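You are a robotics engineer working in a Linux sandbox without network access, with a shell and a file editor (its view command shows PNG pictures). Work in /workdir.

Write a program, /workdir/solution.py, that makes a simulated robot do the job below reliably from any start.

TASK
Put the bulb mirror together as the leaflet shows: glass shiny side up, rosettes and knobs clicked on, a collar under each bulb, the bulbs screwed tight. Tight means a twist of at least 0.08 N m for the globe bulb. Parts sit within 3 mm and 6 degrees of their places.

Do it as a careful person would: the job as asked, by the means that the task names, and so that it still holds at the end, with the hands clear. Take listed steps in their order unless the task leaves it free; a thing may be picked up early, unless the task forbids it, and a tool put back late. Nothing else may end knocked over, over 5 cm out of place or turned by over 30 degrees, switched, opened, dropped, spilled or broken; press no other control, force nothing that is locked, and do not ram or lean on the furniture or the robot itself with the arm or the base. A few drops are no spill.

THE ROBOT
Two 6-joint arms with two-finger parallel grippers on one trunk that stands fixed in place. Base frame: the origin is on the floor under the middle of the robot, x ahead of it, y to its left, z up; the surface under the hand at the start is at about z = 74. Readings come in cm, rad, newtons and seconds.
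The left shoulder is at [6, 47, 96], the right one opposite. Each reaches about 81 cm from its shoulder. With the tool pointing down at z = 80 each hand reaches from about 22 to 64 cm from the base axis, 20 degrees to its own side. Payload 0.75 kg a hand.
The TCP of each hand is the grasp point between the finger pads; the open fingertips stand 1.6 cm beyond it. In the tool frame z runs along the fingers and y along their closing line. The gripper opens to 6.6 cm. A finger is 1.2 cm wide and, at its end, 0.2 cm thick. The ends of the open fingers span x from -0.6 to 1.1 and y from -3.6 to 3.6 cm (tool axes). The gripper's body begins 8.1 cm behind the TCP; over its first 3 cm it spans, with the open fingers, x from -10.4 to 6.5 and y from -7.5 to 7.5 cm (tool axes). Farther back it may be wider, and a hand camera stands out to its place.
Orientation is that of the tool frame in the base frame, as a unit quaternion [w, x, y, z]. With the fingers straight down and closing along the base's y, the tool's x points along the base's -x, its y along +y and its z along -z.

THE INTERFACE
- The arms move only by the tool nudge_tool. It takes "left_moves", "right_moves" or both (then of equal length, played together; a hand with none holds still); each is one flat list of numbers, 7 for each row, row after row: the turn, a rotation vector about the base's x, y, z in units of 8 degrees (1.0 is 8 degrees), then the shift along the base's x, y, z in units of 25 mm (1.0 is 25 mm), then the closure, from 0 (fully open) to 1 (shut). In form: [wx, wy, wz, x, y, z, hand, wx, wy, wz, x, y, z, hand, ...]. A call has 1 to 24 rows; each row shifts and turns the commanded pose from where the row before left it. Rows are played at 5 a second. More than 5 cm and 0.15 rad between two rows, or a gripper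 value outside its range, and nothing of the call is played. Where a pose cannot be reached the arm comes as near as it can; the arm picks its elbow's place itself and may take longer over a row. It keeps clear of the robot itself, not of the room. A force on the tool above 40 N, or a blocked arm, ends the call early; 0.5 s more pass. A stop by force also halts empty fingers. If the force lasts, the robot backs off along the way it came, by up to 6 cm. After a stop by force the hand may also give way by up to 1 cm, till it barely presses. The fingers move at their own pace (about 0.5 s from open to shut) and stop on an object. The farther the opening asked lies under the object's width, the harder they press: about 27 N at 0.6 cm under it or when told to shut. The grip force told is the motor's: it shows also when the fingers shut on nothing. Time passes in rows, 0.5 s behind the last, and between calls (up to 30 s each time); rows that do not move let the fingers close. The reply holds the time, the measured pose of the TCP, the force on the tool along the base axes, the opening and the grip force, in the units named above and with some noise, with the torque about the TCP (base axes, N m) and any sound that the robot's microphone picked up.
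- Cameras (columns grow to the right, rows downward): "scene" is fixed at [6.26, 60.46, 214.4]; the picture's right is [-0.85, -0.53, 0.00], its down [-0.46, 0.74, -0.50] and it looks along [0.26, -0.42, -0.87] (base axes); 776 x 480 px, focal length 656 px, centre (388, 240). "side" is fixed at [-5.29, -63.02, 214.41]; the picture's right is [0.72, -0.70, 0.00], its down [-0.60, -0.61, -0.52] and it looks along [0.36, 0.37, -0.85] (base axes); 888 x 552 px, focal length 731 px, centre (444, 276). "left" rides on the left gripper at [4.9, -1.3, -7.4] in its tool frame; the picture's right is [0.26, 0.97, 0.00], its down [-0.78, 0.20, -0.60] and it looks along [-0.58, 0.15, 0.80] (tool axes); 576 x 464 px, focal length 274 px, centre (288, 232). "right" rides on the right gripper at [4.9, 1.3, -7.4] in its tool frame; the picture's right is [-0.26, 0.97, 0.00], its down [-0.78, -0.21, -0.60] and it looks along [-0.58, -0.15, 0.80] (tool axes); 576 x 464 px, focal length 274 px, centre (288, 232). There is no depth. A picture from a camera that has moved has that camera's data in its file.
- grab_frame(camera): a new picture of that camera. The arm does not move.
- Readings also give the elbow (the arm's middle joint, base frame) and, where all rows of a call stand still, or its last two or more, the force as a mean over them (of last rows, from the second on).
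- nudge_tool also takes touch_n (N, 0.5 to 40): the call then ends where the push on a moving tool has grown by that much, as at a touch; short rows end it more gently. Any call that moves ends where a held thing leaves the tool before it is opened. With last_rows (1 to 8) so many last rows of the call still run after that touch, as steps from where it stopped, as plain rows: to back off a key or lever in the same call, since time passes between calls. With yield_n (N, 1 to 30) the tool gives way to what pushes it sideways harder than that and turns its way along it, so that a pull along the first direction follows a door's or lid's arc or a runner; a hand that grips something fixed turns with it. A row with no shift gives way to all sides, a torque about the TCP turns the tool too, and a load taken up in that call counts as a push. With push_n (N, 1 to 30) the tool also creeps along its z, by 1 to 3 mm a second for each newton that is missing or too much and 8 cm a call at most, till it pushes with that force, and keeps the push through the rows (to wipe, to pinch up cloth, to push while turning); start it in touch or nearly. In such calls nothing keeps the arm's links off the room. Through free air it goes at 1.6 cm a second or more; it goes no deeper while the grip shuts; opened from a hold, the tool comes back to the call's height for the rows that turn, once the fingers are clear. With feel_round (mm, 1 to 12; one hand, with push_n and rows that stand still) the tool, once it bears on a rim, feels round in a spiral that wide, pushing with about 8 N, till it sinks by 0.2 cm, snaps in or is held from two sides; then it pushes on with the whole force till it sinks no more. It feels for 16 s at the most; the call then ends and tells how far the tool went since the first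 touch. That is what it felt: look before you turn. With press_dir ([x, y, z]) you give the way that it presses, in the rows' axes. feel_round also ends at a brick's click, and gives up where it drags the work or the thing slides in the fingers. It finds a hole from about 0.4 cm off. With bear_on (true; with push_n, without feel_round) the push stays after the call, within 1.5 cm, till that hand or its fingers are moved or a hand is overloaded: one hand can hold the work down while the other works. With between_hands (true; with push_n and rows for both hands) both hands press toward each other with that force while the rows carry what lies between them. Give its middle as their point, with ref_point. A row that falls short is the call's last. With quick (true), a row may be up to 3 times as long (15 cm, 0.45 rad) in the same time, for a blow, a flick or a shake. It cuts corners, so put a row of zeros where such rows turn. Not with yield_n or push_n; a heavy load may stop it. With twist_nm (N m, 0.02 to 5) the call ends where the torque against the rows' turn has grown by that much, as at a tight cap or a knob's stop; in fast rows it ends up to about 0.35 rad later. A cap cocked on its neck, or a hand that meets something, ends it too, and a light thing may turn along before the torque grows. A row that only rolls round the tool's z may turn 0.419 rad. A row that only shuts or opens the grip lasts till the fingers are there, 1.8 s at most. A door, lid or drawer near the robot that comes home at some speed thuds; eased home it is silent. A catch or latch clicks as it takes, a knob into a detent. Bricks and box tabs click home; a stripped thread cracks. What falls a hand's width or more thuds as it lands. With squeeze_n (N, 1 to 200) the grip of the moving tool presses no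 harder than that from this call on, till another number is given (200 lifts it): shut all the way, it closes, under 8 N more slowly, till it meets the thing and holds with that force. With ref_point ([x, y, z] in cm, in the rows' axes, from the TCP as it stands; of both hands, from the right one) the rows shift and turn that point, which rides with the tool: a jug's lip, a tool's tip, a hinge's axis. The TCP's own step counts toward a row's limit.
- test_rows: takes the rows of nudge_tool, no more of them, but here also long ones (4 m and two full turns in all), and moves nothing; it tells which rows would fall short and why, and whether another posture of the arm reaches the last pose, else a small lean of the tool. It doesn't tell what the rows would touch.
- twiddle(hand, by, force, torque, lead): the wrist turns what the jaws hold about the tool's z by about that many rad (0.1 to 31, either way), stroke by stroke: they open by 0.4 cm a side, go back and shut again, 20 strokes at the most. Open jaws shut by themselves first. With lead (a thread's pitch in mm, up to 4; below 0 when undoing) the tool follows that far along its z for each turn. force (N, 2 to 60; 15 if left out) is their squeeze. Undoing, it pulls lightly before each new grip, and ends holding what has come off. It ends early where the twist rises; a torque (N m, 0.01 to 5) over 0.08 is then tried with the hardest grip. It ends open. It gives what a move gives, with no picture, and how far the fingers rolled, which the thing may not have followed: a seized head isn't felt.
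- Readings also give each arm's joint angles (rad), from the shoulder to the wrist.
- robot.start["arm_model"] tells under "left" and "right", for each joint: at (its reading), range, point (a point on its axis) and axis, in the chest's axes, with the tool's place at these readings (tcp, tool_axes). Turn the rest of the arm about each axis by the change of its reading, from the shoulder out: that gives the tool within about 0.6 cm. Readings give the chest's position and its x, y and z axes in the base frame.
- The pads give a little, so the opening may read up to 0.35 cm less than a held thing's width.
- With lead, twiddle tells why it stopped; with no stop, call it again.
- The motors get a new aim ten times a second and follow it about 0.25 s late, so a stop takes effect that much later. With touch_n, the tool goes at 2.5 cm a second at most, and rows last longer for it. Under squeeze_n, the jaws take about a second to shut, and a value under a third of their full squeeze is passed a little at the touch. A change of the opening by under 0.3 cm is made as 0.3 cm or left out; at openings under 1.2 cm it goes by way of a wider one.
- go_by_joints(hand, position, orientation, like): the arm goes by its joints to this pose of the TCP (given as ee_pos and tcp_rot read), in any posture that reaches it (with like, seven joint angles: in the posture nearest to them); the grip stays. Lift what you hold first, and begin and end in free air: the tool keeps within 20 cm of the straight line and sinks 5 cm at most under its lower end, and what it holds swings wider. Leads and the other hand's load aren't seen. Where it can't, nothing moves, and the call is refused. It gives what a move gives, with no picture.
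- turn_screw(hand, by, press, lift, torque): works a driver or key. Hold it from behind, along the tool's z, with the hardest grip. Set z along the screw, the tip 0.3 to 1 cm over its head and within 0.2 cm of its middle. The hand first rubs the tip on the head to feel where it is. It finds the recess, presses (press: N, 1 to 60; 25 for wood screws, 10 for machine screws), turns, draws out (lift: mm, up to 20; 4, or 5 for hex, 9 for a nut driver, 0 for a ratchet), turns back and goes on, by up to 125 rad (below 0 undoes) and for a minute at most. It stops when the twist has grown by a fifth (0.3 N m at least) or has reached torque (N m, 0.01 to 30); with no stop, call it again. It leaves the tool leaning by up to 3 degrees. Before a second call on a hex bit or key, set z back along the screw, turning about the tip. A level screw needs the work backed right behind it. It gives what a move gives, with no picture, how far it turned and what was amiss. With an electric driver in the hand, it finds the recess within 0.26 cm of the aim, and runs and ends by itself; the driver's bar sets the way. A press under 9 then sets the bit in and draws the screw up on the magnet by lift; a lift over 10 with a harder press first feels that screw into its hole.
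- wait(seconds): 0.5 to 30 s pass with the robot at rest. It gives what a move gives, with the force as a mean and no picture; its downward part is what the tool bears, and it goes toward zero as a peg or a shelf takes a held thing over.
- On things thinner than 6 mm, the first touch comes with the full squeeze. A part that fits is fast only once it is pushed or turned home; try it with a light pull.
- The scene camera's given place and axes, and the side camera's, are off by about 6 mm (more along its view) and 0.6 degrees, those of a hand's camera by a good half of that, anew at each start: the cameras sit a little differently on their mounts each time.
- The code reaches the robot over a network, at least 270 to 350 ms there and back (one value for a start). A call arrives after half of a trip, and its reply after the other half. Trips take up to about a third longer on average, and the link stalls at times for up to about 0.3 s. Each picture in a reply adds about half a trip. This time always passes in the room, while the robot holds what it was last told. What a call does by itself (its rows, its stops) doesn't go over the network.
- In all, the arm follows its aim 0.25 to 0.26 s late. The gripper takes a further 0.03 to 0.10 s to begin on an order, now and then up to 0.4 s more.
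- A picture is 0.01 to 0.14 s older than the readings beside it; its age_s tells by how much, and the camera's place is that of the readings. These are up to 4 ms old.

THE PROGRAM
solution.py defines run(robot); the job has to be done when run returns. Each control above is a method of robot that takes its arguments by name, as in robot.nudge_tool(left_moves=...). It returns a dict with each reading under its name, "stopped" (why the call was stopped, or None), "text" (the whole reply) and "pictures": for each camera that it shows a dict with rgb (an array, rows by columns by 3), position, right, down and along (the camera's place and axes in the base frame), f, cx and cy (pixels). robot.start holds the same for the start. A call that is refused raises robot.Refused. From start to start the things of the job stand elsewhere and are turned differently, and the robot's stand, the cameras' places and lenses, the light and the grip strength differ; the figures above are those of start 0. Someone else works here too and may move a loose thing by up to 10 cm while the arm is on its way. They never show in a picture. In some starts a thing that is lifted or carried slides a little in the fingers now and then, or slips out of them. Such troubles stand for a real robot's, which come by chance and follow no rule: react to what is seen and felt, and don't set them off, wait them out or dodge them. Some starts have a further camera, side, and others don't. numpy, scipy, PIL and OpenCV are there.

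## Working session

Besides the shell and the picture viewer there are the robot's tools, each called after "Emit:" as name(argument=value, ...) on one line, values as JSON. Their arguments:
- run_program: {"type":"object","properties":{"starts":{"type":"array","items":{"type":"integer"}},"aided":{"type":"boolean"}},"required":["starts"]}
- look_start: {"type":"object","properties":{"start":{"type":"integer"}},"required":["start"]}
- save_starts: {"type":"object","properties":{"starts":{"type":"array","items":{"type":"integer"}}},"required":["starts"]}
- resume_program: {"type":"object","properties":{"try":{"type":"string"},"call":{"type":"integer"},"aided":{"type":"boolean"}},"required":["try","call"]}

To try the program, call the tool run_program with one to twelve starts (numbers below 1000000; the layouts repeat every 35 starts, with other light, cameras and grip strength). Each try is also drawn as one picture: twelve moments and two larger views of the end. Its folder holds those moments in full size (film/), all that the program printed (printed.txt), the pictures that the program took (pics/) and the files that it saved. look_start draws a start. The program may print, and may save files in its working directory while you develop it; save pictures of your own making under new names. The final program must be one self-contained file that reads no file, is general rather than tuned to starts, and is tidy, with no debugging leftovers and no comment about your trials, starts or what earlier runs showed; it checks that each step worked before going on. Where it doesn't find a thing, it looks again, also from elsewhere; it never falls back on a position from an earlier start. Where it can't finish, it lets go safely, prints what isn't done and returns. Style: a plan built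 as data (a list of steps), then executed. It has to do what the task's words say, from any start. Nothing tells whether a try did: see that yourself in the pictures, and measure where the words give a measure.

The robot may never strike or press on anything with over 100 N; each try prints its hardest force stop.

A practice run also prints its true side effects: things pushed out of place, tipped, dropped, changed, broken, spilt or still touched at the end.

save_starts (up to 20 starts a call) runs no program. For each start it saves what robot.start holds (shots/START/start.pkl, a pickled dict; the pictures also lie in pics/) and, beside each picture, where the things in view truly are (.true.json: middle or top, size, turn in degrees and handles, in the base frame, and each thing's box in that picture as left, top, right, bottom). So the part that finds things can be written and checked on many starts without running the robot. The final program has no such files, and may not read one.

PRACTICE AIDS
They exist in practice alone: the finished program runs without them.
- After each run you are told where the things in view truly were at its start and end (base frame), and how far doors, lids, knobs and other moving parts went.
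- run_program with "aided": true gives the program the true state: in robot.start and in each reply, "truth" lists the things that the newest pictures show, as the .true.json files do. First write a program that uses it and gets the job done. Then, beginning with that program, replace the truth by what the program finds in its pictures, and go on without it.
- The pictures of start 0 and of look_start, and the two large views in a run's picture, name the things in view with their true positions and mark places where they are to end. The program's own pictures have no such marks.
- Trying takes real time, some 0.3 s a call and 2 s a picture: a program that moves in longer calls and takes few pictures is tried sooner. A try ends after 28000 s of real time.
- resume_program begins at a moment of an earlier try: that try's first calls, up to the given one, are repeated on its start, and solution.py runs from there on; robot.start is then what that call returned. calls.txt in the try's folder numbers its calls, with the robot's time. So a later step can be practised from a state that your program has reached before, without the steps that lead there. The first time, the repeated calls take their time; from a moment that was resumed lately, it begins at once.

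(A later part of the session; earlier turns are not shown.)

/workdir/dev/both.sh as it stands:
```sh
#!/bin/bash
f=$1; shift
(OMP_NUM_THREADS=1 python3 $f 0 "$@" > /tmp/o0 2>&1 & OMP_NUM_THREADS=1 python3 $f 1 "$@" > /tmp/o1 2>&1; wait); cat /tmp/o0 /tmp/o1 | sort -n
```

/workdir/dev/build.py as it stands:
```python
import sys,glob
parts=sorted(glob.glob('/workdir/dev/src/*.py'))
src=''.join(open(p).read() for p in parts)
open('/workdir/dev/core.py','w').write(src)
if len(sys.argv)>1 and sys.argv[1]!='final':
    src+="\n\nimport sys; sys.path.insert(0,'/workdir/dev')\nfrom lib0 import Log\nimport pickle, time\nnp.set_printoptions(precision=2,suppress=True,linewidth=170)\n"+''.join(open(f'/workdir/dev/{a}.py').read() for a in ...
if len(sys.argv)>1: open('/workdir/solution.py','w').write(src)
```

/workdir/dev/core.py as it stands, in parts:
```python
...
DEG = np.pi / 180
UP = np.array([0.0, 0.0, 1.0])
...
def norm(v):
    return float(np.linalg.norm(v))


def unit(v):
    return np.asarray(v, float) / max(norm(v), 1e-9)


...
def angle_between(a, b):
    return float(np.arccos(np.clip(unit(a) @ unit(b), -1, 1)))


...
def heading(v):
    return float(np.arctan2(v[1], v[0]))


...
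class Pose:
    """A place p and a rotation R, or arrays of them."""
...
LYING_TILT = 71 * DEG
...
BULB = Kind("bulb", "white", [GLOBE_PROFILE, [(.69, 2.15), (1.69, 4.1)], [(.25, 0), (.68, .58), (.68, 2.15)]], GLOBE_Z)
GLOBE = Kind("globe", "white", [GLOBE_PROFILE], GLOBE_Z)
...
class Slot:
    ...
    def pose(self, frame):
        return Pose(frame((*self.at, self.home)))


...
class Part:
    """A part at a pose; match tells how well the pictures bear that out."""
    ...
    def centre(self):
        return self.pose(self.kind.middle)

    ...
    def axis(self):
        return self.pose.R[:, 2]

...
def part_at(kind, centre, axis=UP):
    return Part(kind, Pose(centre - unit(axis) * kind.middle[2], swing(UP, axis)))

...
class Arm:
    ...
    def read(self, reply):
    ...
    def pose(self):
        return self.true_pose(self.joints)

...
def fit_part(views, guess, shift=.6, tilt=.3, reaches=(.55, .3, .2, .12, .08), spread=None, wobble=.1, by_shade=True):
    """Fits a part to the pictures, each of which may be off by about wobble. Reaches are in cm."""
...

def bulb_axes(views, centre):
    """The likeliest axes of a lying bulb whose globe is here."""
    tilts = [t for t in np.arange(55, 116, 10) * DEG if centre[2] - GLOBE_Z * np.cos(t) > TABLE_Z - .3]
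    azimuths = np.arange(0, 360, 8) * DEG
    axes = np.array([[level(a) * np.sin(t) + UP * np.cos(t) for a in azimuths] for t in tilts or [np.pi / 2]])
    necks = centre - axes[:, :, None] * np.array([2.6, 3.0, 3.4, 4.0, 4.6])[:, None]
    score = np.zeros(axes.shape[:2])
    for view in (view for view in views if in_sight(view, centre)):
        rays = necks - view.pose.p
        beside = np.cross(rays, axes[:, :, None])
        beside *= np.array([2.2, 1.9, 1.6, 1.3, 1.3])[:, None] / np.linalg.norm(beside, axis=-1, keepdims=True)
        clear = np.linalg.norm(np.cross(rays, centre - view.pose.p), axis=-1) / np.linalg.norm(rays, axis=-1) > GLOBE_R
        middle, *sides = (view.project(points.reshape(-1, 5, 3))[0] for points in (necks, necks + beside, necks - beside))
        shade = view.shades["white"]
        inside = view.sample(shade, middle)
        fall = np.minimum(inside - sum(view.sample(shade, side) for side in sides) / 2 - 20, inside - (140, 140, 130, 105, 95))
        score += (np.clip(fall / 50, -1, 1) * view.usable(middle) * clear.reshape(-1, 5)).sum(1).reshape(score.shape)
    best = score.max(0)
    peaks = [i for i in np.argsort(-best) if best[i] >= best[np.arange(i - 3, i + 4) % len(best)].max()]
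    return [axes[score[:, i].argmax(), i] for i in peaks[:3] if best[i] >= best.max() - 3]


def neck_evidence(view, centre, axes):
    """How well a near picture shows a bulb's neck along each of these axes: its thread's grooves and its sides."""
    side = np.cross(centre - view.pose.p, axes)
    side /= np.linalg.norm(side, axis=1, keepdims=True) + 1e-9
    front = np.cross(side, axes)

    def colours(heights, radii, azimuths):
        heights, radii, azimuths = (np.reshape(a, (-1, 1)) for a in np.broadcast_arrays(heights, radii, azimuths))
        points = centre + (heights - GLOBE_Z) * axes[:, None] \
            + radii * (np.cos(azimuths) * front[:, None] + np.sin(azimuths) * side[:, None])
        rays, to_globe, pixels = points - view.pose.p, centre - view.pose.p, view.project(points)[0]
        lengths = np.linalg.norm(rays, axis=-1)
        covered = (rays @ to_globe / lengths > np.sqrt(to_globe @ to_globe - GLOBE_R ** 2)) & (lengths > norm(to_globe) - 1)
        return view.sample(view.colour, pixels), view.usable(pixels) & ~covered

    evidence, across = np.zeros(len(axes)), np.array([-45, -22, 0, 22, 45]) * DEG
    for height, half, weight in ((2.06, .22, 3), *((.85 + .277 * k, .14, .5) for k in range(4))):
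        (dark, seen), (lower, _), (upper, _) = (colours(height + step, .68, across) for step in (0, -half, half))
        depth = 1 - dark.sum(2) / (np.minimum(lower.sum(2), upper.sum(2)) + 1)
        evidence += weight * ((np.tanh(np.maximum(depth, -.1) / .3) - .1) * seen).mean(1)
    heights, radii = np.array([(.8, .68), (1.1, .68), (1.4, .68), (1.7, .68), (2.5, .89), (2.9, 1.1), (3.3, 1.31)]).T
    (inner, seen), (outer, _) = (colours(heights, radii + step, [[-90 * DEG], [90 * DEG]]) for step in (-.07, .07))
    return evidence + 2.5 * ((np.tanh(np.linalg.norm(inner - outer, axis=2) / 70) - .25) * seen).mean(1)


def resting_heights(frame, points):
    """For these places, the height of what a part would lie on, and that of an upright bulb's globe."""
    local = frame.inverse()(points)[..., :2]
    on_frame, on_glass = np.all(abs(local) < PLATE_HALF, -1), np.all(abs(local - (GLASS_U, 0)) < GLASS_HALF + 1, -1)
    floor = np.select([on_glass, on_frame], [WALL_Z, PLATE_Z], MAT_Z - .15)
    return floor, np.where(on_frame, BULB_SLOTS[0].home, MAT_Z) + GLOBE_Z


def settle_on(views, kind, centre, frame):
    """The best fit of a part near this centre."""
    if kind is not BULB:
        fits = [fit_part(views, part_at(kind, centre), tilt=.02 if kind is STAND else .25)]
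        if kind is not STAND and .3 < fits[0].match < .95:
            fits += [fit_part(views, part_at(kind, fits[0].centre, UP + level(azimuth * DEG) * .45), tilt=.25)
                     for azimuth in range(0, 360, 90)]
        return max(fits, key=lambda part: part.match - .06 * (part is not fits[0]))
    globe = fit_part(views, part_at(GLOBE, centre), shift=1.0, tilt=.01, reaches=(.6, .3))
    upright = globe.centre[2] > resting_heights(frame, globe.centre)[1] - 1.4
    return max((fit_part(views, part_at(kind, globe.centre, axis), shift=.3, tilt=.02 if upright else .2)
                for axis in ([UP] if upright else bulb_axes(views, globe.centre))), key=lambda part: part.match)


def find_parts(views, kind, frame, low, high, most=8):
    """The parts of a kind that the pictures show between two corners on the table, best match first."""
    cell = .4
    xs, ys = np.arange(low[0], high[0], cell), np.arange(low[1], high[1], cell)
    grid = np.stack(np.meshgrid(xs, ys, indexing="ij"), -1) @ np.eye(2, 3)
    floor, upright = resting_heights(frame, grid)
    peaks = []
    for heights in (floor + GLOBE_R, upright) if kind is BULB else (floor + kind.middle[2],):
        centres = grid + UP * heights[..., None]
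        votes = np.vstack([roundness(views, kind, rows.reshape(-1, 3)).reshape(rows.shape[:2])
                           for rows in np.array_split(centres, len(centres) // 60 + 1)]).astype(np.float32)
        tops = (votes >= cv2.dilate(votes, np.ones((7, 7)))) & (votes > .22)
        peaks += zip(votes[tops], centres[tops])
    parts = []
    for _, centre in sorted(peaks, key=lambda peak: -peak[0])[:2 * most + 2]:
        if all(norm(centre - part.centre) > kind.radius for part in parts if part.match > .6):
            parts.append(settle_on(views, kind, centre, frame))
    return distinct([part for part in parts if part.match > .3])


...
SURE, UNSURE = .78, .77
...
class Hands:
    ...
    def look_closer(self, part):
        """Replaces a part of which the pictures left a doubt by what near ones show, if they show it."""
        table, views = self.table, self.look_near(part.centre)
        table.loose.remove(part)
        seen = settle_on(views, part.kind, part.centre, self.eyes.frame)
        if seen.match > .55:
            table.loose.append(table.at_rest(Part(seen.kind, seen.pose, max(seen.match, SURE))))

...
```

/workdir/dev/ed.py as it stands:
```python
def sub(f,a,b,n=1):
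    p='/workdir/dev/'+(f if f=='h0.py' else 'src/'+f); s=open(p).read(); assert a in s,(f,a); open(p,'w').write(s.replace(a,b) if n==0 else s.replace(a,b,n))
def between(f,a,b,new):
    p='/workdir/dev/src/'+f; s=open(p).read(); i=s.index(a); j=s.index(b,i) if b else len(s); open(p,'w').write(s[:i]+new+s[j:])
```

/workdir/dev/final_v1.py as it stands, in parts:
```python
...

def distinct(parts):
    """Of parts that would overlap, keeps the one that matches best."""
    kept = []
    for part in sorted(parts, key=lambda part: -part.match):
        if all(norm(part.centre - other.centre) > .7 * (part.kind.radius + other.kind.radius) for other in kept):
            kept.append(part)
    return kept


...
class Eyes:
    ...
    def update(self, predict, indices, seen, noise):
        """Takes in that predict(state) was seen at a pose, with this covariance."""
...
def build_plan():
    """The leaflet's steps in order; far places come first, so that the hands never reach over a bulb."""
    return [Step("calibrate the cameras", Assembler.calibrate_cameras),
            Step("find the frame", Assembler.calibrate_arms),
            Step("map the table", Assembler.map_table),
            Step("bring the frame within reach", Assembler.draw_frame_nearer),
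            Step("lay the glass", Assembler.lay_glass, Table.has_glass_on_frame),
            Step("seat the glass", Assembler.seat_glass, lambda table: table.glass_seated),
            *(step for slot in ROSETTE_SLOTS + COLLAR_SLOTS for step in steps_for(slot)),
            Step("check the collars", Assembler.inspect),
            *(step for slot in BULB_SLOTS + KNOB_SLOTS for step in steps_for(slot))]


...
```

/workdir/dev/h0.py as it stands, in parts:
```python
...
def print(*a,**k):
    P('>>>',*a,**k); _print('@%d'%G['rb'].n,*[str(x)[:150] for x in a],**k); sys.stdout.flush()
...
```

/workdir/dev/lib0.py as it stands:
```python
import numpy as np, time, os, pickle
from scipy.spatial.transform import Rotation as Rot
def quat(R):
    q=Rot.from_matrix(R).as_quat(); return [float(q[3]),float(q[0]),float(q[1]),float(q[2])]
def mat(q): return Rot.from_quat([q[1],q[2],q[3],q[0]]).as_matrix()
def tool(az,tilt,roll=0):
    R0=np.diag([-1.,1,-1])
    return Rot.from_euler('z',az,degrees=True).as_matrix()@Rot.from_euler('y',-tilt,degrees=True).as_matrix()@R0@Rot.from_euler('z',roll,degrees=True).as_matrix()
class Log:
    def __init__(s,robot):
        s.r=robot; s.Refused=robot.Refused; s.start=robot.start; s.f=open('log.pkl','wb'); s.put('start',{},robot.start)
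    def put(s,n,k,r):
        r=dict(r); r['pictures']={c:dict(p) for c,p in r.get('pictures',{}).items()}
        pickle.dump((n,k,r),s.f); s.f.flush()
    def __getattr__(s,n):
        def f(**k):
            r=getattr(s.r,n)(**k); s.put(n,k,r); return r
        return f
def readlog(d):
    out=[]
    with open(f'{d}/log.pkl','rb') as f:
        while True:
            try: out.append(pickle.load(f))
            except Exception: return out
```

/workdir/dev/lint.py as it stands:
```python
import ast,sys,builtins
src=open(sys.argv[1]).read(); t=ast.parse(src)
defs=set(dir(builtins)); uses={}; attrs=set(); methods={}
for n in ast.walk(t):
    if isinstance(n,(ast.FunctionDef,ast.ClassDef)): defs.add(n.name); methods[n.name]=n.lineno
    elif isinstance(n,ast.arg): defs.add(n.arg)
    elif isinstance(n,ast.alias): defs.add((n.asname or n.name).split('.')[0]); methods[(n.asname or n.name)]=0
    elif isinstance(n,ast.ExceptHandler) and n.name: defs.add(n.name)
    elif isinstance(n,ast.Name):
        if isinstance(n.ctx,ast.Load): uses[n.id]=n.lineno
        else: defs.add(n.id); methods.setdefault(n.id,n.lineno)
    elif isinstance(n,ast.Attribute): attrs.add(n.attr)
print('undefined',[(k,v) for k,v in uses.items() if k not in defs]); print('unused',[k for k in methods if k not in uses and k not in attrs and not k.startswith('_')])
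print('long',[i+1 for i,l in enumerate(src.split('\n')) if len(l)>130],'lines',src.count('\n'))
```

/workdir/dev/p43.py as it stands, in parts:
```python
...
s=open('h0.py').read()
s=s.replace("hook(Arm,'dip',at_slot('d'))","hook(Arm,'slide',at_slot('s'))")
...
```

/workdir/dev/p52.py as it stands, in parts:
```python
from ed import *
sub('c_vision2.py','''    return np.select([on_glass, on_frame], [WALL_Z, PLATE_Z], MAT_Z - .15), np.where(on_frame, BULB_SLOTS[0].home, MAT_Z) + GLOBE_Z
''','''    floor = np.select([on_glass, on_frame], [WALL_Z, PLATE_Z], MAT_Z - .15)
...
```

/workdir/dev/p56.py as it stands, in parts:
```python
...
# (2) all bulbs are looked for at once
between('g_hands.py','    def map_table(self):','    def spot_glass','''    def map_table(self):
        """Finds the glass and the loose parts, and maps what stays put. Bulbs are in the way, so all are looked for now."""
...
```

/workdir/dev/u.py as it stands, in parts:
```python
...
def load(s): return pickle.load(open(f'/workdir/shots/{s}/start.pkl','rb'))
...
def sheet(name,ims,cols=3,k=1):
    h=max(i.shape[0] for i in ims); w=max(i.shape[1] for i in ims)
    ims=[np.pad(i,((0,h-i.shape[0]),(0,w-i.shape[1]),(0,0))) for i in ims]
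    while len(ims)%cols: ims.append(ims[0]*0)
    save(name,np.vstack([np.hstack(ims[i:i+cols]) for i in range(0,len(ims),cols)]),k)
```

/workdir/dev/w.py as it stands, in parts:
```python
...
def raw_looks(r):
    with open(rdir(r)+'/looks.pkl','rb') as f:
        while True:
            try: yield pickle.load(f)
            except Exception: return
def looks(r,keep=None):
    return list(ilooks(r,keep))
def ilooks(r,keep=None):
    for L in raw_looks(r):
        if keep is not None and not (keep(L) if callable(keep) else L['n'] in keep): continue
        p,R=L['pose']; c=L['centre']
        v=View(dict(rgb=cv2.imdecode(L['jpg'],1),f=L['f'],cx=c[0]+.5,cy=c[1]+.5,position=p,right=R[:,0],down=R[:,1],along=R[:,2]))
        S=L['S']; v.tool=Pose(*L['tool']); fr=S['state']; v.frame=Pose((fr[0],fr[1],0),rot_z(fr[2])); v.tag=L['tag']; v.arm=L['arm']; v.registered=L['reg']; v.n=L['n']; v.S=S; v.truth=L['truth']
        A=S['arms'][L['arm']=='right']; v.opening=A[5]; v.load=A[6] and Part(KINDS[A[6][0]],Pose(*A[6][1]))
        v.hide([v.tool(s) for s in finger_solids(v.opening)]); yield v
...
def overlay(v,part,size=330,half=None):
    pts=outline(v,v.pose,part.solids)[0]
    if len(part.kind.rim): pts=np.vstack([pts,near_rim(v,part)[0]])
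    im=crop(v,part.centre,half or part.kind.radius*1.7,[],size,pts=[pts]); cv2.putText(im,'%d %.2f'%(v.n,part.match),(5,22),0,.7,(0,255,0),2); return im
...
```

```bash
cd /workdir/dev; cat w.py | head -70; python3 - <<'EOF'
import pickle
f=open('/workdir/runs/049_start213/looks.pkl','rb')
import sys; sys.path.insert(0,'.')
for i in range(30): L=pickle.load(f)
for t in L['truth']:
    if 'globe' in t['name']: print(t)
EOF
```

```text
# helpers for harness runs
from vv import *
import core, sys, os
KINDS={k.name:k for k in (BULB,COLLAR,ROSETTE,WHITE_KNOB,ORANGE_KNOB,STAND)}
def rdir(r):
    if os.path.isdir('/workdir/runs/'+r): return '/workdir/runs/'+r
    a,b=r.split('_'); return f'/workdir/runs/{int(a):03d}_start{b}'
def stream(p):
    out=[]
    with open(p,'rb') as f:
        while True:
            try: out.append(pickle.load(f))
            except Exception: return out
def raw_looks(r):
    with open(rdir(r)+'/looks.pkl','rb') as f:
        while True:
            try: yield pickle.load(f)
            except Exception: return
def looks(r,keep=None):
    return list(ilooks(r,keep))
def ilooks(r,keep=None):
    for L in raw_looks(r):
        if keep is not None and not (keep(L) if callable(keep) else L['n'] in keep): continue
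        p,R=L['pose']; c=L['centre']
        v=View(dict(rgb=cv2.imdecode(L['jpg'],1),f=L['f'],cx=c[0]+.5,cy=c[1]+.5,position=p,right=R[:,0],down=R[:,1],along=R[:,2]))
        S=L['S']; v.tool=Pose(*L['tool']); fr=S['state']; v.frame=Pose((fr[0],fr[1],0),rot_z(fr[2])); v.tag=L['tag']; v.arm=L['arm']; v.registered=L['reg']; v.n=L['n']; v.S=S; v.truth=L['truth']
        A=S['arms'][L['arm']=='right']; v.opening=A[5]; v.load=A[6] and Part(KINDS[A[6][0]],Pose(*A[6][1]))
        v.hide([v.tool(s) for s in finger_solids(v.opening)]); yield v
def log(r): return stream(rdir(r)+'/log.pkl')
def label(v):
    im=v.rgb.copy(); cv2.putText(im,'%d %s %s'%(v.n,v.arm[0],'+' if v.registered else '-'),(5,22),0,.7,(255,0,0),2); return im
def calls(r,a,b):
    for n,name,k,rep in log(r):
        if a<=n<=b:
            arms=[x for x in ('left','right') if x+'_moves' in k or k.get('hand')==x]
            s=''
            for x in arms:
                s+=' %s n%d %s w%.2f F%s M%s'%(x[0],len(k.get(x+'_moves',[]))//7,np.array(rep[x+'_ee_pos']),rep[x+'_width'],np.round(rep[x+'_ft_force']),np.array(rep[x+'_moment']))
            print(n,name[:5],'%.1f'%rep.get('t',0),s,{a:b for a,b in k.items() if 'moves' not in a and a not in('position','like','orientation','hand')} or '',rep.get('heard',''),rep['stopped'] or '')
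def lsheet(r,ns,cols=3,k=.75,name='a'):
    sheet(name,[label(v) for v in ilooks(r,ns)],cols,k)
class Fake:
    def __init__(s,r): s.start=pickle.load(open(rdir(r)+'/start.pkl','rb'))
def track(r,a,b,name='left',pt=TIP):
    V=looks(r); arm=Arm(Fake(r),name); sl=slice(3,24) if name=='left' else slice(24,45)
    for n,c,k,rep in log(r):
        if a<=n<=b and name+'_moves' in k:
            v=[v for v in V if v.n<n][-1]; arm.errors=v.S['state'][sl]; arm.read(rep); P=v.frame.inverse()@arm.pose
            print(n,'n%d'%(len(k[name+'_moves'])//7),P(pt),'z',P.R[:,2],'w%.2f'%arm.width,'q',arm.joints,'F',np.round(rep[name+'_ft_force']),rep.get('heard',''),[(np.array(t['centre'])-v.frame.p,t['yaw'],t['tilt']) for t in rep.get('truth',[]) if 'glass' in t['name']] if 0 else '')
def overlay(v,part,size=330,half=None):
    pts=outline(v,v.pose,part.solids)[0]
    if len(part.kind.rim): pts=np.vstack([pts,near_rim(v,part)[0]])
    im=crop(v,part.centre,half or part.kind.radius*1.7,[],size,pts=[pts]); cv2.putText(im,'%d %.2f'%(v.n,part.match),(5,22),0,.7,(0,255,0),2); return im
def loads(r,ns=None,name='a',cols=5):
    ims=[]
    for v in looks(r):
        if v.load and (ns is None or v.n in ns):
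            v.hidden[:]=False; g=grips_of(v.load.kind)[0]; s=fit_load(v,v.load,g); ims.append(overlay(v,s.seen_from(v.tool)))
    sheet(name,ims,cols)
def pecks(r,a,b,name,slot):
    V=looks(r); arm=Arm(Fake(r),name); sl=slice(3,24) if name=='left' else slice(24,45)
    v=[v for v in V if v.n<=a][-1]; v.hidden[:]=False; load=fit_load(v,v.load,grips_of(v.load.kind)[0]); arm.errors=v.S['state'][sl]
    for n,c,k,rep in log(r):
        if a<=n<=b and name+'_moves' in k:
            arm.read(rep); P=v.frame.inverse()@arm.pose; d=(P(load.pose.p)-(*slot.at,slot.top))*10; az=heading(P.R[:,0]*-1)
            print(n,'n%d'%(len(k[name+'_moves'])//7),np.round(rot_z(az).T@d,1),'tilt %.1f'%(angle_between(P.R@load.axis,UP)/DEG),np.round(rep[name+'_ft_force']),rep.get('heard',''))
def tensions(r,a,b,name,show=True):
    V=looks(r); arm=Arm(Fake(r),name); v=[v for v in V if v.n<=a][-1]; A=v.S['arms'][name=='right']; cmd=A[0].copy(); q0=A[4]; P=arm.forward(cmd); out=[]
    for n,c,k,rep in log(r):
        if v.n<n<=b and name+'_moves' in k:
{'name': 'globe bulb', 'centre': [61.8, -15.9, 78.6], 'size': [4.5, 4.5, 7.7], 'yaw': -90.0, 'tilt': 0, 'foot_top_z': [74.8, 82.5]}
{'name': 'globe bulb', 'centre': [72.1, -12.8, 75.7], 'size': [4.5, 4.5, 7.7], 'yaw': -22.0, 'tilt': 71, 'foot_top_z': [72.4, 79.1]}
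{'name': 'globe bulb', 'centre': [66.5, -34.9, 75.7], 'size': [4.5, 4.5, 7.7], 'yaw': -61.0, 'tilt': 71, 'foot_top_z': [71.5, 80.0]}
{'name': 'globe bulb', 'centre': [54.8, -15.9, 78.6], 'size': [4.5, 4.5, 7.7], 'yaw': -90.0, 'tilt': 0, 'foot_top_z': [74.8, 82.5]}
{'name': 'globe bulb', 'centre': [51.2, -21.0, 76.5], 'size': [4.5, 4.5, 7.7], 'yaw': 116.0, 'tilt': 71, 'foot_top_z': [72.3, 80.8]}
{'name': 'globe bulb', 'centre': [44.2, -34.4, 75.7], 'size': [4.5, 4.5, 7.7], 'yaw': 122.0, 'tilt': 71, 'foot_top_z': [71.5, 80.0]}
```

```bash
cd /workdir/dev; cat > q63.py <<'EOF'
# data set: pairs of near views of lying bulbs
from w import *
import glob
out=[]
for d in sorted(glob.glob('/workdir/runs/049_*')+glob.glob('/workdir/runs/048_*'))[int(sys.argv[1])::2]:
    prev=None
    for L in raw_looks(os.path.basename(d)):
        if prev is not None and L['truth'] and prev['arm']==L['arm'] and L['n']-prev['n']<=3 and not L['S']['arms'][L['arm']=='right'][6]:
            F=[t for t in L['truth'] if 'frame' in t['name']]
            fr=L['S']['state']
            off=np.r_[fr[:2]-F[0]['centre'][:2],0] if F else None
            for n,p,m in L['S']['loose']:
                if n!='bulb' or m>=SURE or off is None: continue
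                part=Part(BULB,Pose(*p))
                ok=True
                for K in (prev,L):
                    tool=Pose(*K['tool']); sight=np.array([4.9,1.3 if K['arm']=='right' else -1.3,-7.4])+20*unit((-.42,-.13 if K['arm']=='right' else .13,.9))
                    ok&=norm((tool(sight)-part.centre)[:2])<2.0
                T=[t for t in L['truth'] if 'globe' in t['name'] and norm(t['centre']+off-part.centre)<3 and t['tilt']>30]
                if ok and T: out.append((os.path.basename(d),prev['n'],L['n'],p,np.array(T[0]['centre'])+off,T[0]['tilt']))
        prev=L
pickle.dump(out,open('near%s.pkl'%sys.argv[1],'wb')); print(len(out))
EOF
time ./both.sh q63.py
cat > q64.py <<'EOF'
from w import *
D=pickle.load(open('near%s.pkl'%sys.argv[1],'rb'))
if len(sys.argv)>2: exec(open(sys.argv[2]).read(),core.__dict__)
for r,g in itertools.groupby(D,key=lambda d:d[0]):
    g=list(g); V={v.n:v for v in ilooks(r,{n for d in g for n in d[1:3]})}
    for _,a,b,p,c,t in g:
        part=Part(BULB,Pose(*p)); s=core.settle_on([V[a],V[b]],BULB,part.centre,V[b].frame)
        true_axis=unit(s.centre-c); e=s.pose((0,0,3.85))-c
        print(r[1:3]+r[9:],a,s.centre.round(1),'t%.0f a%.0f m%.2f'%(angle_between(s.axis,UP)/DEG,heading(s.axis)/DEG,s.match),'true t%d a%.0f'%(t,heading(true_axis)/DEG),'prior a%.0f'%(heading(part.axis)/DEG),'err %.2f'%norm(e),'BAD' if norm(e)>.6 or s.match<.55 else '')
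EOF
time ./both.sh q64.py > /tmp/base.txt; wc -l /tmp/base.txt; grep BAD /tmp/base.txt
```

```text
75
90
165 /tmp/base.txt
48108 70 [ 67.7 -34.1  76.6] t71 a47 m0.82 true t71 a63 prior a49 err 0.61 BAD
48143 337 [ 71.8 -17.   76.4] t67 a-151 m0.99 true t71 a-170 prior a-152 err 0.63 BAD
48143 74 [ 67.6 -34.2  76.5] t76 a43 m0.73 true t71 a59 prior a49 err 0.72 BAD
48178 237 [ 41.1 -29.   77.5] t69 a-1 m0.77 true t71 a4 prior a0 err 0.66 BAD
48178 336 [ 71.8 -16.9  76.4] t60 a-144 m0.99 true t71 a-164 prior a-152 err 0.76 BAD
48213 323 [ 71.  -12.9  76.6] t72 a159 m0.76 true t71 a176 prior a159 err 0.69 BAD
48213 78 [ 67.5 -34.1  76.8] t67 a50 m0.88 true t71 a72 prior a49 err 0.73 BAD
48221 84 [ 63.4 -30.4  77.3] t57 a20 m0.32 true t94 a131 prior a129 err 2.53 BAD
48234 212 [ 35.9 -34.3  77.6] t70 a-0 m0.72 true t71 a-1 prior a-0 err 0.69 BAD
48238 292 [ 50.3 -29.6  77.5] t70 a-91 m0.82 true t71 a-108 prior a-90 err 0.67 BAD
48238 70 [ 69.  -39.4  76.7] t69 a54 m0.75 true t71 a78 prior a54 err 0.80 BAD
48238 74 [ 53.9 -51.2  76.8] t71 a-130 m0.75 true t71 a-143 prior a-129 err 0.93 BAD
48238 78 [ 71.8 -21.3  76.6] t68 a74 m0.64 true t71 a95 prior a69 err 0.71 BAD
48238 82 [ 71.5 -28.8  76.6] t68 a53 m0.59 true t71 a70 prior a52 err 0.71 BAD
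48240 74 [ 63.7 -15.8  76.4] t112 a-171 m0.50 true t71 a150 prior a-172 err 1.66 BAD
49108 70 [ 67.6 -34.2  76.6] t72 a46 m0.82 true t71 a65 prior a48 err 0.72 BAD
49143 105 [ 67.6 -34.2  76.6] t75 a44 m0.76 true t71 a60 prior a48 err 0.72 BAD
49143 340 [ 41.1 -29.   77.5] t70 a-1 m0.73 true t71 a-4 prior a0 err 0.66 BAD
49143 431 [ 71.2 -15.1  76.4] t65 a-139 m0.96 true t71 a-175 prior a-171 err 1.12 BAD
49143 70 [ 67.6 -34.3  76.5] t76 a43 m0.72 true t71 a58 prior a49 err 0.73 BAD
49178 101 [ 67.5 -34.1  76.8] t65 a52 m0.75 true t71 a68 prior a49 err 0.63 BAD
49178 129 [ 67.5 -34.1  76.8] t66 a52 m0.78 true t71 a67 prior a49 err 0.63 BAD
49178 425 [ 71.2 -15.2  76.5] t66 a-138 m0.94 true t71 a-175 prior a-172 err 1.13 BAD
49213 109 [ 67.5 -34.1  76.8] t66 a51 m0.80 true t71 a74 prior a49 err 0.72 BAD
49213 137 [ 67.5 -34.2  76.8] t66 a51 m0.80 true t71 a74 prior a49 err 0.73 BAD
49213 429 [ 71.1 -15.2  76.5] t120 a27 m0.91 true t71 a-175 prior a-171 err 3.70 BAD
49213 465 [ 71.1 -15.2  76.5] t117 a22 m0.93 true t71 a-176 prior a177 err 3.70 BAD
49213 499 [ 71.  -15.2  76.6] t117 a22 m0.96 true t71 a-176 prior a178 err 3.74 BAD
49213 533 [ 71.1 -15.1  76.5] t60 a-136 m0.96 true t71 a-176 prior a178 err 1.29 BAD
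49213 78 [ 67.5 -34.1  76.8] t66 a51 m0.78 true t71 a76 prior a50 err 0.78 BAD
49221 107 [ 63.4 -30.5  77.3] t59 a20 m0.31 true t94 a132 prior a129 err 2.60 BAD
49221 137 [ 63.4 -30.5  77.3] t57 a21 m0.32 true t94 a132 prior a129 err 2.61 BAD
49221 431 [ 55.6 -25.2  77.5] t69 a-31 m0.76 true t71 a-46 prior a-30 err 0.61 BAD
49221 74 [ 63.4 -30.5  77.3] t58 a21 m0.32 true t94 a131 prior a129 err 2.60 BAD
49221 82 [ 74.8 -21.7  76.4] t79 a-17 m0.53 true t71 a-25 prior a-21 err 0.56 BAD
49234 111 [ 67.9 -27.5  76.6] t98 a-36 m0.43 true t71 a-174 prior a-38 err 3.53 BAD
49234 310 [ 35.8 -34.3  77.6] t72 a-2 m0.73 true t73 a-1 prior a-0 err 0.70 BAD
49234 353 [ 35.6 -34.3  77.6] t70 a2 m0.73 true t71 a4 prior a0 err 0.68 BAD
49238 284 [ 49.6 -29.6  77.4] t71 a-91 m0.79 true t71 a-110 prior a-90 err 0.61 BAD
49238 71 [ 53.8 -51.1  76.8] t71 a-130 m0.81 true t71 a-144 prior a-129 err 0.92 BAD
49238 75 [ 69.  -39.4  76.6] t69 a55 m0.74 true t71 a78 prior a54 err 0.77 BAD
49238 79 [ 71.5 -28.8  76.6] t68 a53 m0.65 true t71 a68 prior a52 err 0.66 BAD
49238 83 [ 71.9 -21.3  76.5] t69 a73 m0.61 true t71 a89 prior a69 err 0.60 BAD
49240 104 [ 63.7 -15.8  76.4] t111 a-171 m0.50 true t71 a150 prior a-172 err 1.64 BAD
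49240 160 [ 63.7 -15.8  76.4] t111 a-171 m0.49 true t71 a150 prior a-171 err 1.63 BAD
49240 79 [ 63.7 -15.8  76.4] t112 a-171 m0.50 true t71 a150 prior a-172 err 1.67 BAD
49256 249 [ 74.8 -33.5  76.4] t63 a-175 m0.93 true t71 a151 prior a166 err 0.90 BAD
49256 283 [ 74.8 -21.7  76.5] t81 a-14 m0.51 true t71 a-28 prior a-17 err 0.73 BAD
49256 297 [ 74.8 -21.7  76.4] t81 a-14 m0.50 true t71 a-26 prior a-17 err 0.66 BAD
49256 327 [ 74.9 -21.7  76.4] t82 a-15 m0.48 true t71 a-24 prior a-29 err 0.63 BAD
real	0m2.952s
user	0m2.836s
sys	0m1.325s

real	0m10.675s
user	0m18.349s
sys	0m1.699s
```

```bash
cd /workdir/dev; cat > v1.py <<'EOF'
def settle_on(views, kind, centre, frame, former=None):
    globe = fit_part(views, part_at(GLOBE, centre), shift=1.0, tilt=.01, reaches=(.6, .3))
    if globe.centre[2] > resting_heights(frame, globe.centre)[1] - 1.4:
        return fit_part(views, part_at(kind, globe.centre), shift=.3, tilt=.02)
    axes = bulb_axes(views, globe.centre) + ([former] if former is not None and former[2] < .9 else [])
    fits = [fit_part(views, part_at(kind, globe.centre, axis), shift=.3, tilt=.2) for axis in axes]
    return max(fits, key=lambda part: part.match - .2 * abs(angle_between(part.axis, UP) - LYING_TILT)
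               - (0 if former is None else .1 * min(angle_between(part.axis, former), .6)))
EOF
python3 - <<'EOF'
s=open('/workdir/dev/core.py').read()
a=s.index('def bulb_axes'); b=s.index('def neck_evidence')
t=s[a:b].replace("    best = score.max(0)\n","    score -= 2.5 * abs(np.arccos(axes[..., 2]) - LYING_TILT)\n    best = score.max(0)\n")
open('/workdir/dev/v2.py','w').write(t+open('/workdir/dev/v1.py').read())
EOF
sed -i 's/part.centre,V\[b\].frame)/part.centre,V[b].frame,*[part.axis]*(len(sys.argv)>2))/' q64.py
for v in v1 v2; do ./both.sh q64.py $v.py > /tmp/$v.txt; echo == $v; awk '{e=$(NF-(($NF=="BAD")?1:0)); if (e>0.85) print}' /tmp/$v.txt; grep -c "m0\.[0-4]\|m0\.5[0-4]" /tmp/$v.txt; done;  grep -c "m0\.[0-4]\|m0\.5[0-4]" /tmp/base.txt
```

```text
== v1
48238 74 [ 53.9 -51.2  76.8] t71 a-130 m0.75 true t71 a-143 prior a-129 err 0.93 BAD
48240 74 [ 63.7 -15.8  76.4] t112 a-171 m0.50 true t71 a150 prior a-172 err 1.66 BAD
49143 431 [ 71.2 -15.1  76.4] t65 a-139 m0.96 true t71 a-175 prior a-171 err 1.12 BAD
49178 425 [ 71.2 -15.2  76.5] t66 a-138 m0.94 true t71 a-175 prior a-172 err 1.13 BAD
49234 111 [ 67.9 -27.5  76.6] t98 a-36 m0.43 true t71 a-174 prior a-38 err 3.53 BAD
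49238 71 [ 53.8 -51.1  76.8] t71 a-130 m0.81 true t71 a-144 prior a-129 err 0.92 BAD
49240 104 [ 63.7 -15.8  76.4] t111 a-171 m0.50 true t71 a150 prior a-172 err 1.64 BAD
49240 160 [ 63.7 -15.8  76.4] t110 a-171 m0.49 true t71 a149 prior a-171 err 1.62 BAD
49240 79 [ 63.7 -15.8  76.4] t112 a-171 m0.50 true t71 a150 prior a-172 err 1.67 BAD
49256 249 [ 74.8 -33.5  76.4] t63 a-175 m0.93 true t71 a151 prior a166 err 0.90 BAD
6
== v2
48238 74 [ 53.9 -51.2  76.8] t71 a-130 m0.72 true t71 a-144 prior a-129 err 0.93 BAD
49143 431 [ 71.2 -15.1  76.4] t72 a-146 m0.96 true t71 a-175 prior a-171 err 0.95 BAD
49178 425 [ 71.2 -15.2  76.5] t71 a-143 m0.93 true t71 a-175 prior a-172 err 1.02 BAD
49213 429 [ 71.1 -15.2  76.5] t73 a-147 m0.94 true t71 a-175 prior a-171 err 1.03 BAD
49234 111 [ 67.9 -27.5  76.6] t98 a-37 m0.42 true t71 a-174 prior a-38 err 3.55 BAD
49238 71 [ 53.8 -51.1  76.8] t71 a-130 m0.81 true t71 a-144 prior a-129 err 0.92 BAD
49240 160 [ 63.7 -15.8  76.4] t110 a-171 m0.49 true t71 a149 prior a-171 err 1.62 BAD
4
13
```

```bash
cd /workdir/dev; cat > q65.py <<'EOF'
from w import *
exec(open('v2.py').read(),core.__dict__)
D=pickle.load(open('near0.pkl','rb'))+pickle.load(open('near1.pkl','rb'))
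ims=[]
for r,a,b,p,c,t in D:
    if (r[1:3]+r[9:],a) in (('49143',431),('49234',111),('49240',160),('49256',249)):
        V=looks(r,{a,b}); part=Part(BULB,Pose(*p)); s=core.settle_on(V,BULB,part.centre,V[1].frame,part.axis)
        ims+=[overlay(v,s,330,7) for v in V]
sheet('a',ims,4)
EOF
python3 q65.py
```

```text
(no output)
```

View /workdir/v/a.png

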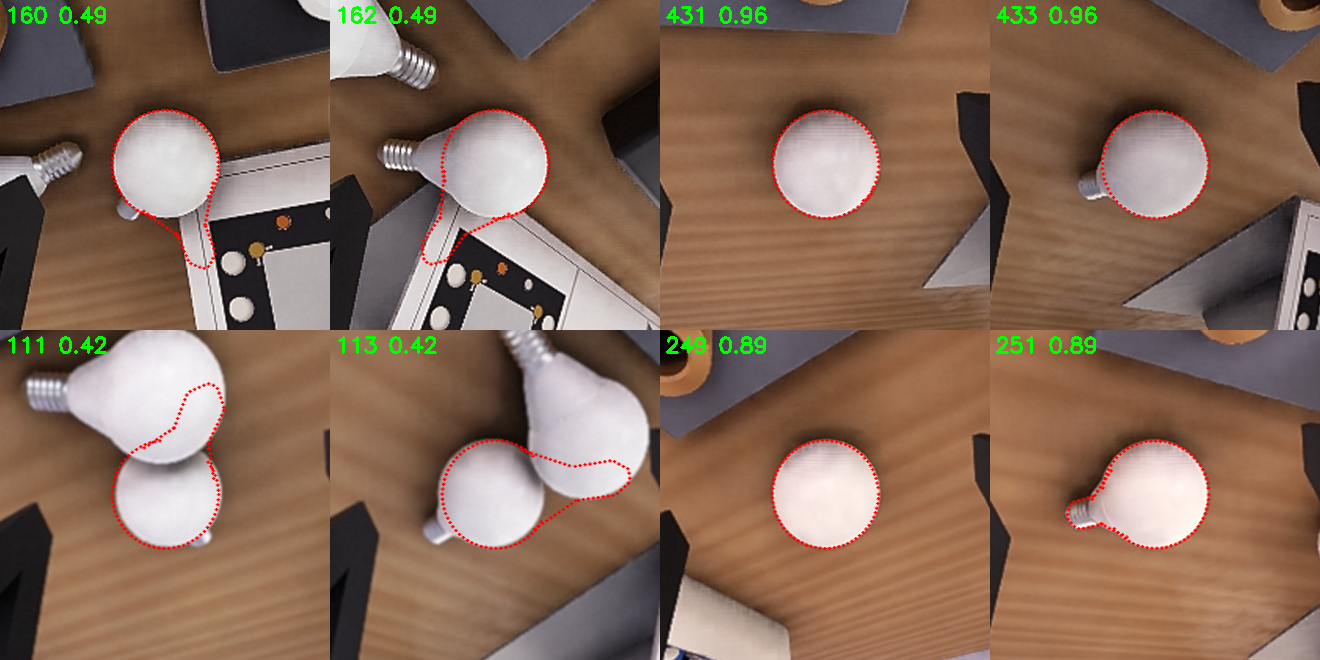

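```bash
cd /workdir/dev; python3 - <<'EOF'
t=open('v2.py').read()
a=t.index('def settle_on')
for name,k,w in (('v3',.03,1.0),('v4',.06,2.0),('v5',0,1.0),('v6',.03,0)):
    head=t[:a].replace("    score -= 2.5","        score += %s * neck_evidence(view, centre, axes.reshape(-1, 3)).reshape(score.shape) * (norm(centre - view.pose.p) < 24)\n    score -= 2.5"%w)
    tail=t[a:].replace("part.match - .2 *","part.match + %s * sum(neck_evidence(v, part.centre, part.axis[None])[0] for v in views if norm(centre - v.pose.p) < 24) - .2 *"%k)
    open(name+'.py','w').write(head+tail)
EOF
for v in v3 v4 v5 v6; do ./both.sh q64.py $v.py > /tmp/$v.txt; echo == $v; awk '{e=$(NF-(($NF=="BAD")?1:0)); if (e>0.85) print}' /tmp/$v.txt; grep -c "m0\.[0-4]\|m0\.5[0-4]" /tmp/$v.txt; done
```

```text
== v3
48238 74 [ 53.9 -51.2  76.8] t71 a-130 m0.72 true t71 a-144 prior a-129 err 0.93 BAD
49108 402 [ 71.1 -12.8  76.4] t70 a-137 m0.90 true t71 a173 prior a158 err 1.36 BAD
49213 429 [ 71.1 -15.2  76.5] t78 a-154 m0.93 true t71 a-175 prior a-171 err 0.91 BAD
49213 499 [ 71.1 -15.2  76.5] t75 a-150 m0.97 true t71 a-176 prior a178 err 0.99 BAD
49234 111 [ 68.  -27.5  76.5] t99 a-37 m0.43 true t71 a-174 prior a-38 err 3.50 BAD
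49238 71 [ 53.8 -51.1  76.8] t71 a-130 m0.81 true t71 a-144 prior a-129 err 0.92 BAD
2
== v4
48178 317 [ 71.1 -12.9  76.5] t78 a-145 m0.89 true t71 a171 prior a160 err 1.32 BAD
48238 74 [ 53.9 -51.2  76.8] t71 a-130 m0.72 true t71 a-144 prior a-129 err 0.93 BAD
49213 429 [ 71.1 -15.2  76.5] t78 a-154 m0.93 true t71 a-175 prior a-171 err 0.91 BAD
49213 499 [ 71.1 -15.2  76.5] t75 a-150 m0.97 true t71 a-176 prior a178 err 0.99 BAD
49213 533 [ 71.1 -15.1  76.5] t77 a-157 m0.95 true t71 a-176 prior a178 err 0.86 BAD
49234 111 [ 68.  -27.5  76.5] t99 a-37 m0.43 true t71 a-174 prior a-38 err 3.50 BAD
49238 71 [ 53.8 -51.1  76.8] t71 a-130 m0.81 true t71 a-144 prior a-129 err 0.92 BAD
2
== v5
48238 74 [ 53.9 -51.2  76.8] t71 a-130 m0.72 true t71 a-144 prior a-129 err 0.93 BAD
49213 429 [ 71.1 -15.2  76.5] t78 a-154 m0.93 true t71 a-175 prior a-171 err 0.91 BAD
49234 111 [ 68.  -27.5  76.5] t99 a-37 m0.43 true t71 a-174 prior a-38 err 3.50 BAD
49238 71 [ 53.8 -51.1  76.8] t71 a-130 m0.81 true t71 a-144 prior a-129 err 0.92 BAD
2
== v6
48238 74 [ 53.9 -51.2  76.8] t71 a-130 m0.72 true t71 a-144 prior a-129 err 0.93 BAD
49143 431 [ 71.2 -15.1  76.4] t72 a-146 m0.96 true t71 a-175 prior a-171 err 0.95 BAD
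49178 425 [ 71.2 -15.2  76.5] t71 a-143 m0.93 true t71 a-175 prior a-172 err 1.02 BAD
49213 429 [ 71.1 -15.2  76.5] t73 a-147 m0.94 true t71 a-175 prior a-171 err 1.03 BAD
49213 499 [ 71.1 -15.2  76.5] t75 a-150 m0.97 true t71 a-176 prior a178 err 0.99 BAD
49234 111 [ 67.9 -27.5  76.6] t98 a-37 m0.42 true t71 a-174 prior a-38 err 3.55 BAD
49238 71 [ 53.8 -51.1  76.8] t71 a-130 m0.81 true t71 a-144 prior a-129 err 0.92 BAD
49240 160 [ 63.7 -15.8  76.4] t110 a-171 m0.49 true t71 a149 prior a-171 err 1.62 BAD
4
```

```bash
cd /workdir/dev; cat > p58.py <<'EOF'
from ed import *
sub('c_vision2.py','''    score = np.zeros(axes.shape[:2])
''','''    score = -2.5 * abs(np.arccos(axes[..., 2]) - LYING_TILT)
''')
sub('c_vision2.py','''    best = score.max(0)
''','''        if norm(centre - view.pose.p) < 24:
            score += neck_evidence(view, centre, axes.reshape(-1, 3)).reshape(score.shape)
    best = score.max(0)
''')
sub('c_vision2.py','''def settle_on(views, kind, centre, frame):
    """The best fit of a part near this centre."""
''','''def settle_on(views, kind, centre, frame, former=UP):
    """The best fit of a part near this centre. A lying bulb is likeliest to lie flat, and along its former axis."""
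''')
between('c_vision2.py','''    upright = globe.centre[2] >''','def find_parts(','''    if globe.centre[2] > resting_heights(frame, globe.centre)[1] - 1.4:
        return fit_part(views, part_at(kind, globe.centre), shift=.3, tilt=.02)
    axes = bulb_axes(views, globe.centre) + [former] * bool(former[2] < .9)
    return max((fit_part(views, part_at(kind, globe.centre, axis), shift=.3, tilt=.2) for axis in axes),
               key=lambda part: part.match - .2 * abs(angle_between(part.axis, UP) - LYING_TILT)
               - .1 * min(angle_between(part.axis, former), .6))


''')
sub('g_hands.py','settle_on(views, part.kind, part.centre, self.eyes.frame)','settle_on(views, part.kind, part.centre, self.eyes.frame, part.axis)')
EOF
PYTHONPATH=. python3 p58.py; python3 build.py; echo "" > v0.py; ./both.sh q64.py v0.py > /tmp/v0.txt;  awk '{e=$(NF-(($NF=="BAD")?1:0)); if (e>0.85) print}' /tmp/v0.txt; python3 lint.py core.py; grep -n "LYING_TILT *=" core.py
```

```text
48238 74 [ 53.9 -51.2  76.8] t71 a-130 m0.72 true t71 a-144 prior a-129 err 0.93 BAD
49213 429 [ 71.1 -15.2  76.5] t78 a-154 m0.93 true t71 a-175 prior a-171 err 0.91 BAD
49234 111 [ 68.  -27.5  76.5] t99 a-37 m0.43 true t71 a-174 prior a-38 err 3.50 BAD
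49238 71 [ 53.8 -51.1  76.8] t71 a-130 m0.81 true t71 a-144 prior a-129 err 0.92 BAD
undefined []
unused ['run']
long [] lines 2661
155:LYING_TILT = 71 * DEG
```

```bash
cd /workdir/dev; cat > q66.py <<'EOF'
from w import *
import glob
old=open('final_v1.py').read()
OLD={}; OLD.update(core.__dict__)
exec(old[old.index('def bulb_axes'):old.index('def neck_evidence')]+old[old.index('def settle_on'):old.index('def distinct')],OLD)
seen=set(); R=[]
for d in sorted(glob.glob('/workdir/runs/04[1-9]_*'))[::-1]:
    s=int(d.split('start')[1])
    if not os.path.exists(d+'/looks.pkl') or (s%35,d[-12:-9][:3]>'047') in seen: continue
    R.append(d); seen.add((s%35,d[-12:-9][:3]>'047'))
for d in R[int(sys.argv[1])::2]:
    r=os.path.basename(d); V=[]
    for v in ilooks(r,lambda L:L['tag']=='map the table' and L['arm']=='right'):
        V.append(v)
        if len(V)==8: break
    if not V or not V[0].truth: continue
    frame=V[-1].frame; T={tuple(t['centre']):t for v in V for t in v.truth if 'globe' in t['name']}
    F=[t for v in V for t in v.truth if 'frame' in t['name']]; off=np.r_[frame.p[:2]-F[0]['centre'][:2],0] if F else 0
    line=''
    for f in (OLD['find_parts'],core.find_parts):
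        P=[p for p in f(V,BULB,frame,frame.p[:2]+(-26,-62),frame.p[:2]+(35,-17)) if p.match>.5]
        e=[min([(norm(p.pose((0,0,3.85))-c-off),p.match) for p in P],default=(9,0)) for c in np.array(list(T))]
        line+=' | found %d extra %d bad %s low %d'%(sum(x[0]<2.5 for x in e),len(P)-sum(x[0]<4 for x in e),[('%.1f m%.2f'%x) for x in e if .95<x[0]<4],sum(x[1]<SURE for x in e))
    print(r,len(T),line)
EOF
time ./both.sh q66.py
```

```text
041_start43 6  | found 6 extra 0 bad [] low 3 | found 6 extra 0 bad [] low 3
041_start57 6  | found 6 extra 0 bad [] low 2 | found 6 extra 0 bad [] low 2
041_start60 6  | found 6 extra 0 bad [] low 4 | found 6 extra 0 bad [] low 4
042_start54 6  | found 6 extra 0 bad [] low 2 | found 6 extra 0 bad [] low 2
042_start63 6  | found 6 extra 0 bad [] low 5 | found 6 extra 0 bad [] low 5
042_start81 6  | found 6 extra 0 bad [] low 4 | found 6 extra 0 bad [] low 4
043_start105 6  | found 6 extra 0 bad [] low 4 | found 6 extra 0 bad [] low 4
043_start106 6  | found 6 extra 0 bad ['2.2 m0.61'] low 4 | found 6 extra 0 bad ['2.2 m0.61'] low 4
043_start109 6  | found 6 extra 0 bad [] low 2 | found 6 extra 0 bad [] low 2
043_start110 6  | found 6 extra 0 bad [] low 3 | found 6 extra 0 bad [] low 3
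043_start112 6  | found 6 extra 0 bad [] low 6 | found 6 extra 0 bad [] low 6
043_start121 6  | found 6 extra 0 bad [] low 0 | found 6 extra 0 bad [] low 0
043_start122 6  | found 5 extra 0 bad [] low 5 | found 5 extra 0 bad [] low 5
043_start128 6  | found 6 extra 0 bad [] low 4 | found 6 extra 0 bad [] low 4
043_start131 6  | found 6 extra 0 bad [] low 4 | found 6 extra 0 bad [] low 4
043_start134 6  | found 6 extra 0 bad [] low 3 | found 6 extra 0 bad [] low 3
043_start136 6  | found 6 extra 0 bad [] low 3 | found 6 extra 0 bad [] low 3
046_start185 6  | found 6 extra 0 bad [] low 2 | found 6 extra 0 bad [] low 2
046_start195 6  | found 6 extra 0 bad [] low 2 | found 6 extra 0 bad [] low 2
046_start196 6  | found 6 extra 0 bad [] low 4 | found 6 extra 0 bad [] low 4
046_start199 6  | found 5 extra 0 bad [] low 4 | found 5 extra 0 bad [] low 4
046_start202 6  | found 6 extra 0 bad [] low 5 | found 6 extra 0 bad [] low 5
046_start205 6  | found 6 extra 0 bad [] low 4 | found 6 extra 0 bad [] low 4
046_start207 6  | found 6 extra 0 bad [] low 3 | found 6 extra 0 bad [] low 3
046_start208 6  | found 6 extra 0 bad [] low 4 | found 6 extra 0 bad [] low 4
046_start209 6  | found 6 extra 0 bad [] low 2 | found 6 extra 0 bad [] low 2
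046_start216 6  | found 6 extra 0 bad [] low 3 | found 6 extra 0 bad [] low 3
046_start702 6  | found 6 extra 0 bad [] low 3 | found 6 extra 0 bad [] low 3
047_start213 6  | found 5 extra 0 bad ['2.6 m0.51'] low 5 | found 5 extra 0 bad [] low 5
048_start236 6  | found 6 extra 0 bad [] low 4 | found 6 extra 0 bad [] low 4
049_start213 6  | found 5 extra 0 bad [] low 6 | found 5 extra 0 bad [] low 6
049_start227 6  | found 5 extra 0 bad [] low 5 | found 5 extra 0 bad [] low 5
049_start232 6  | found 6 extra 0 bad [] low 3 | found 6 extra 0 bad [] low 3
049_start234 6  | found 5 extra 0 bad ['1.0 m0.77'] low 4 | found 5 extra 0 bad ['1.0 m0.77'] low 4
049_start238 6  | found 6 extra 0 bad [] low 5 | found 6 extra 0 bad [] low 5
049_start239 6  | found 6 extra 0 bad [] low 2 | found 6 extra 0 bad [] low 2
049_start240 6  | found 6 extra 0 bad ['1.6 m0.60'] low 3 | found 6 extra 0 bad ['1.6 m0.60'] low 3
049_start256 6  | found 6 extra 0 bad [] low 4 | found 6 extra 0 bad [] low 4
real	1m31.259s
user	2m51.609s
sys	0m0.718s
```

```bash
cd /workdir/dev; python3 build.py final; python3 lint.py ../solution.py; cp ../solution.py final_v2.py; cp -r src src_bak8; head -30 ../solution.py
```

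```text
undefined []
unused ['run']
long [] lines 2661
"""Assembles the bulb mirror: glass, rosettes, collars, bulbs and knobs, in the leaflet's order.

Lengths are in cm and angles in rad unless a name says otherwise. Both arms and all cameras are
calibrated against the mirror's frame, whose shape is known, and every later picture of the frame
refines that calibration.
"""
import copy
import itertools
from collections import Counter
from contextlib import suppress
from dataclasses import dataclass
from functools import cache, partial

import cv2
import numpy as np
from scipy.spatial.transform import Rotation

cv2.setNumThreads(1)
DEG = np.pi / 180
UP = np.array([0.0, 0.0, 1.0])


class Trouble(Exception):
    """A step did not work out; the message says how."""


# ---------------------------------------------------------------- geometry

def norm(v):
    return float(np.linalg.norm(v))
```

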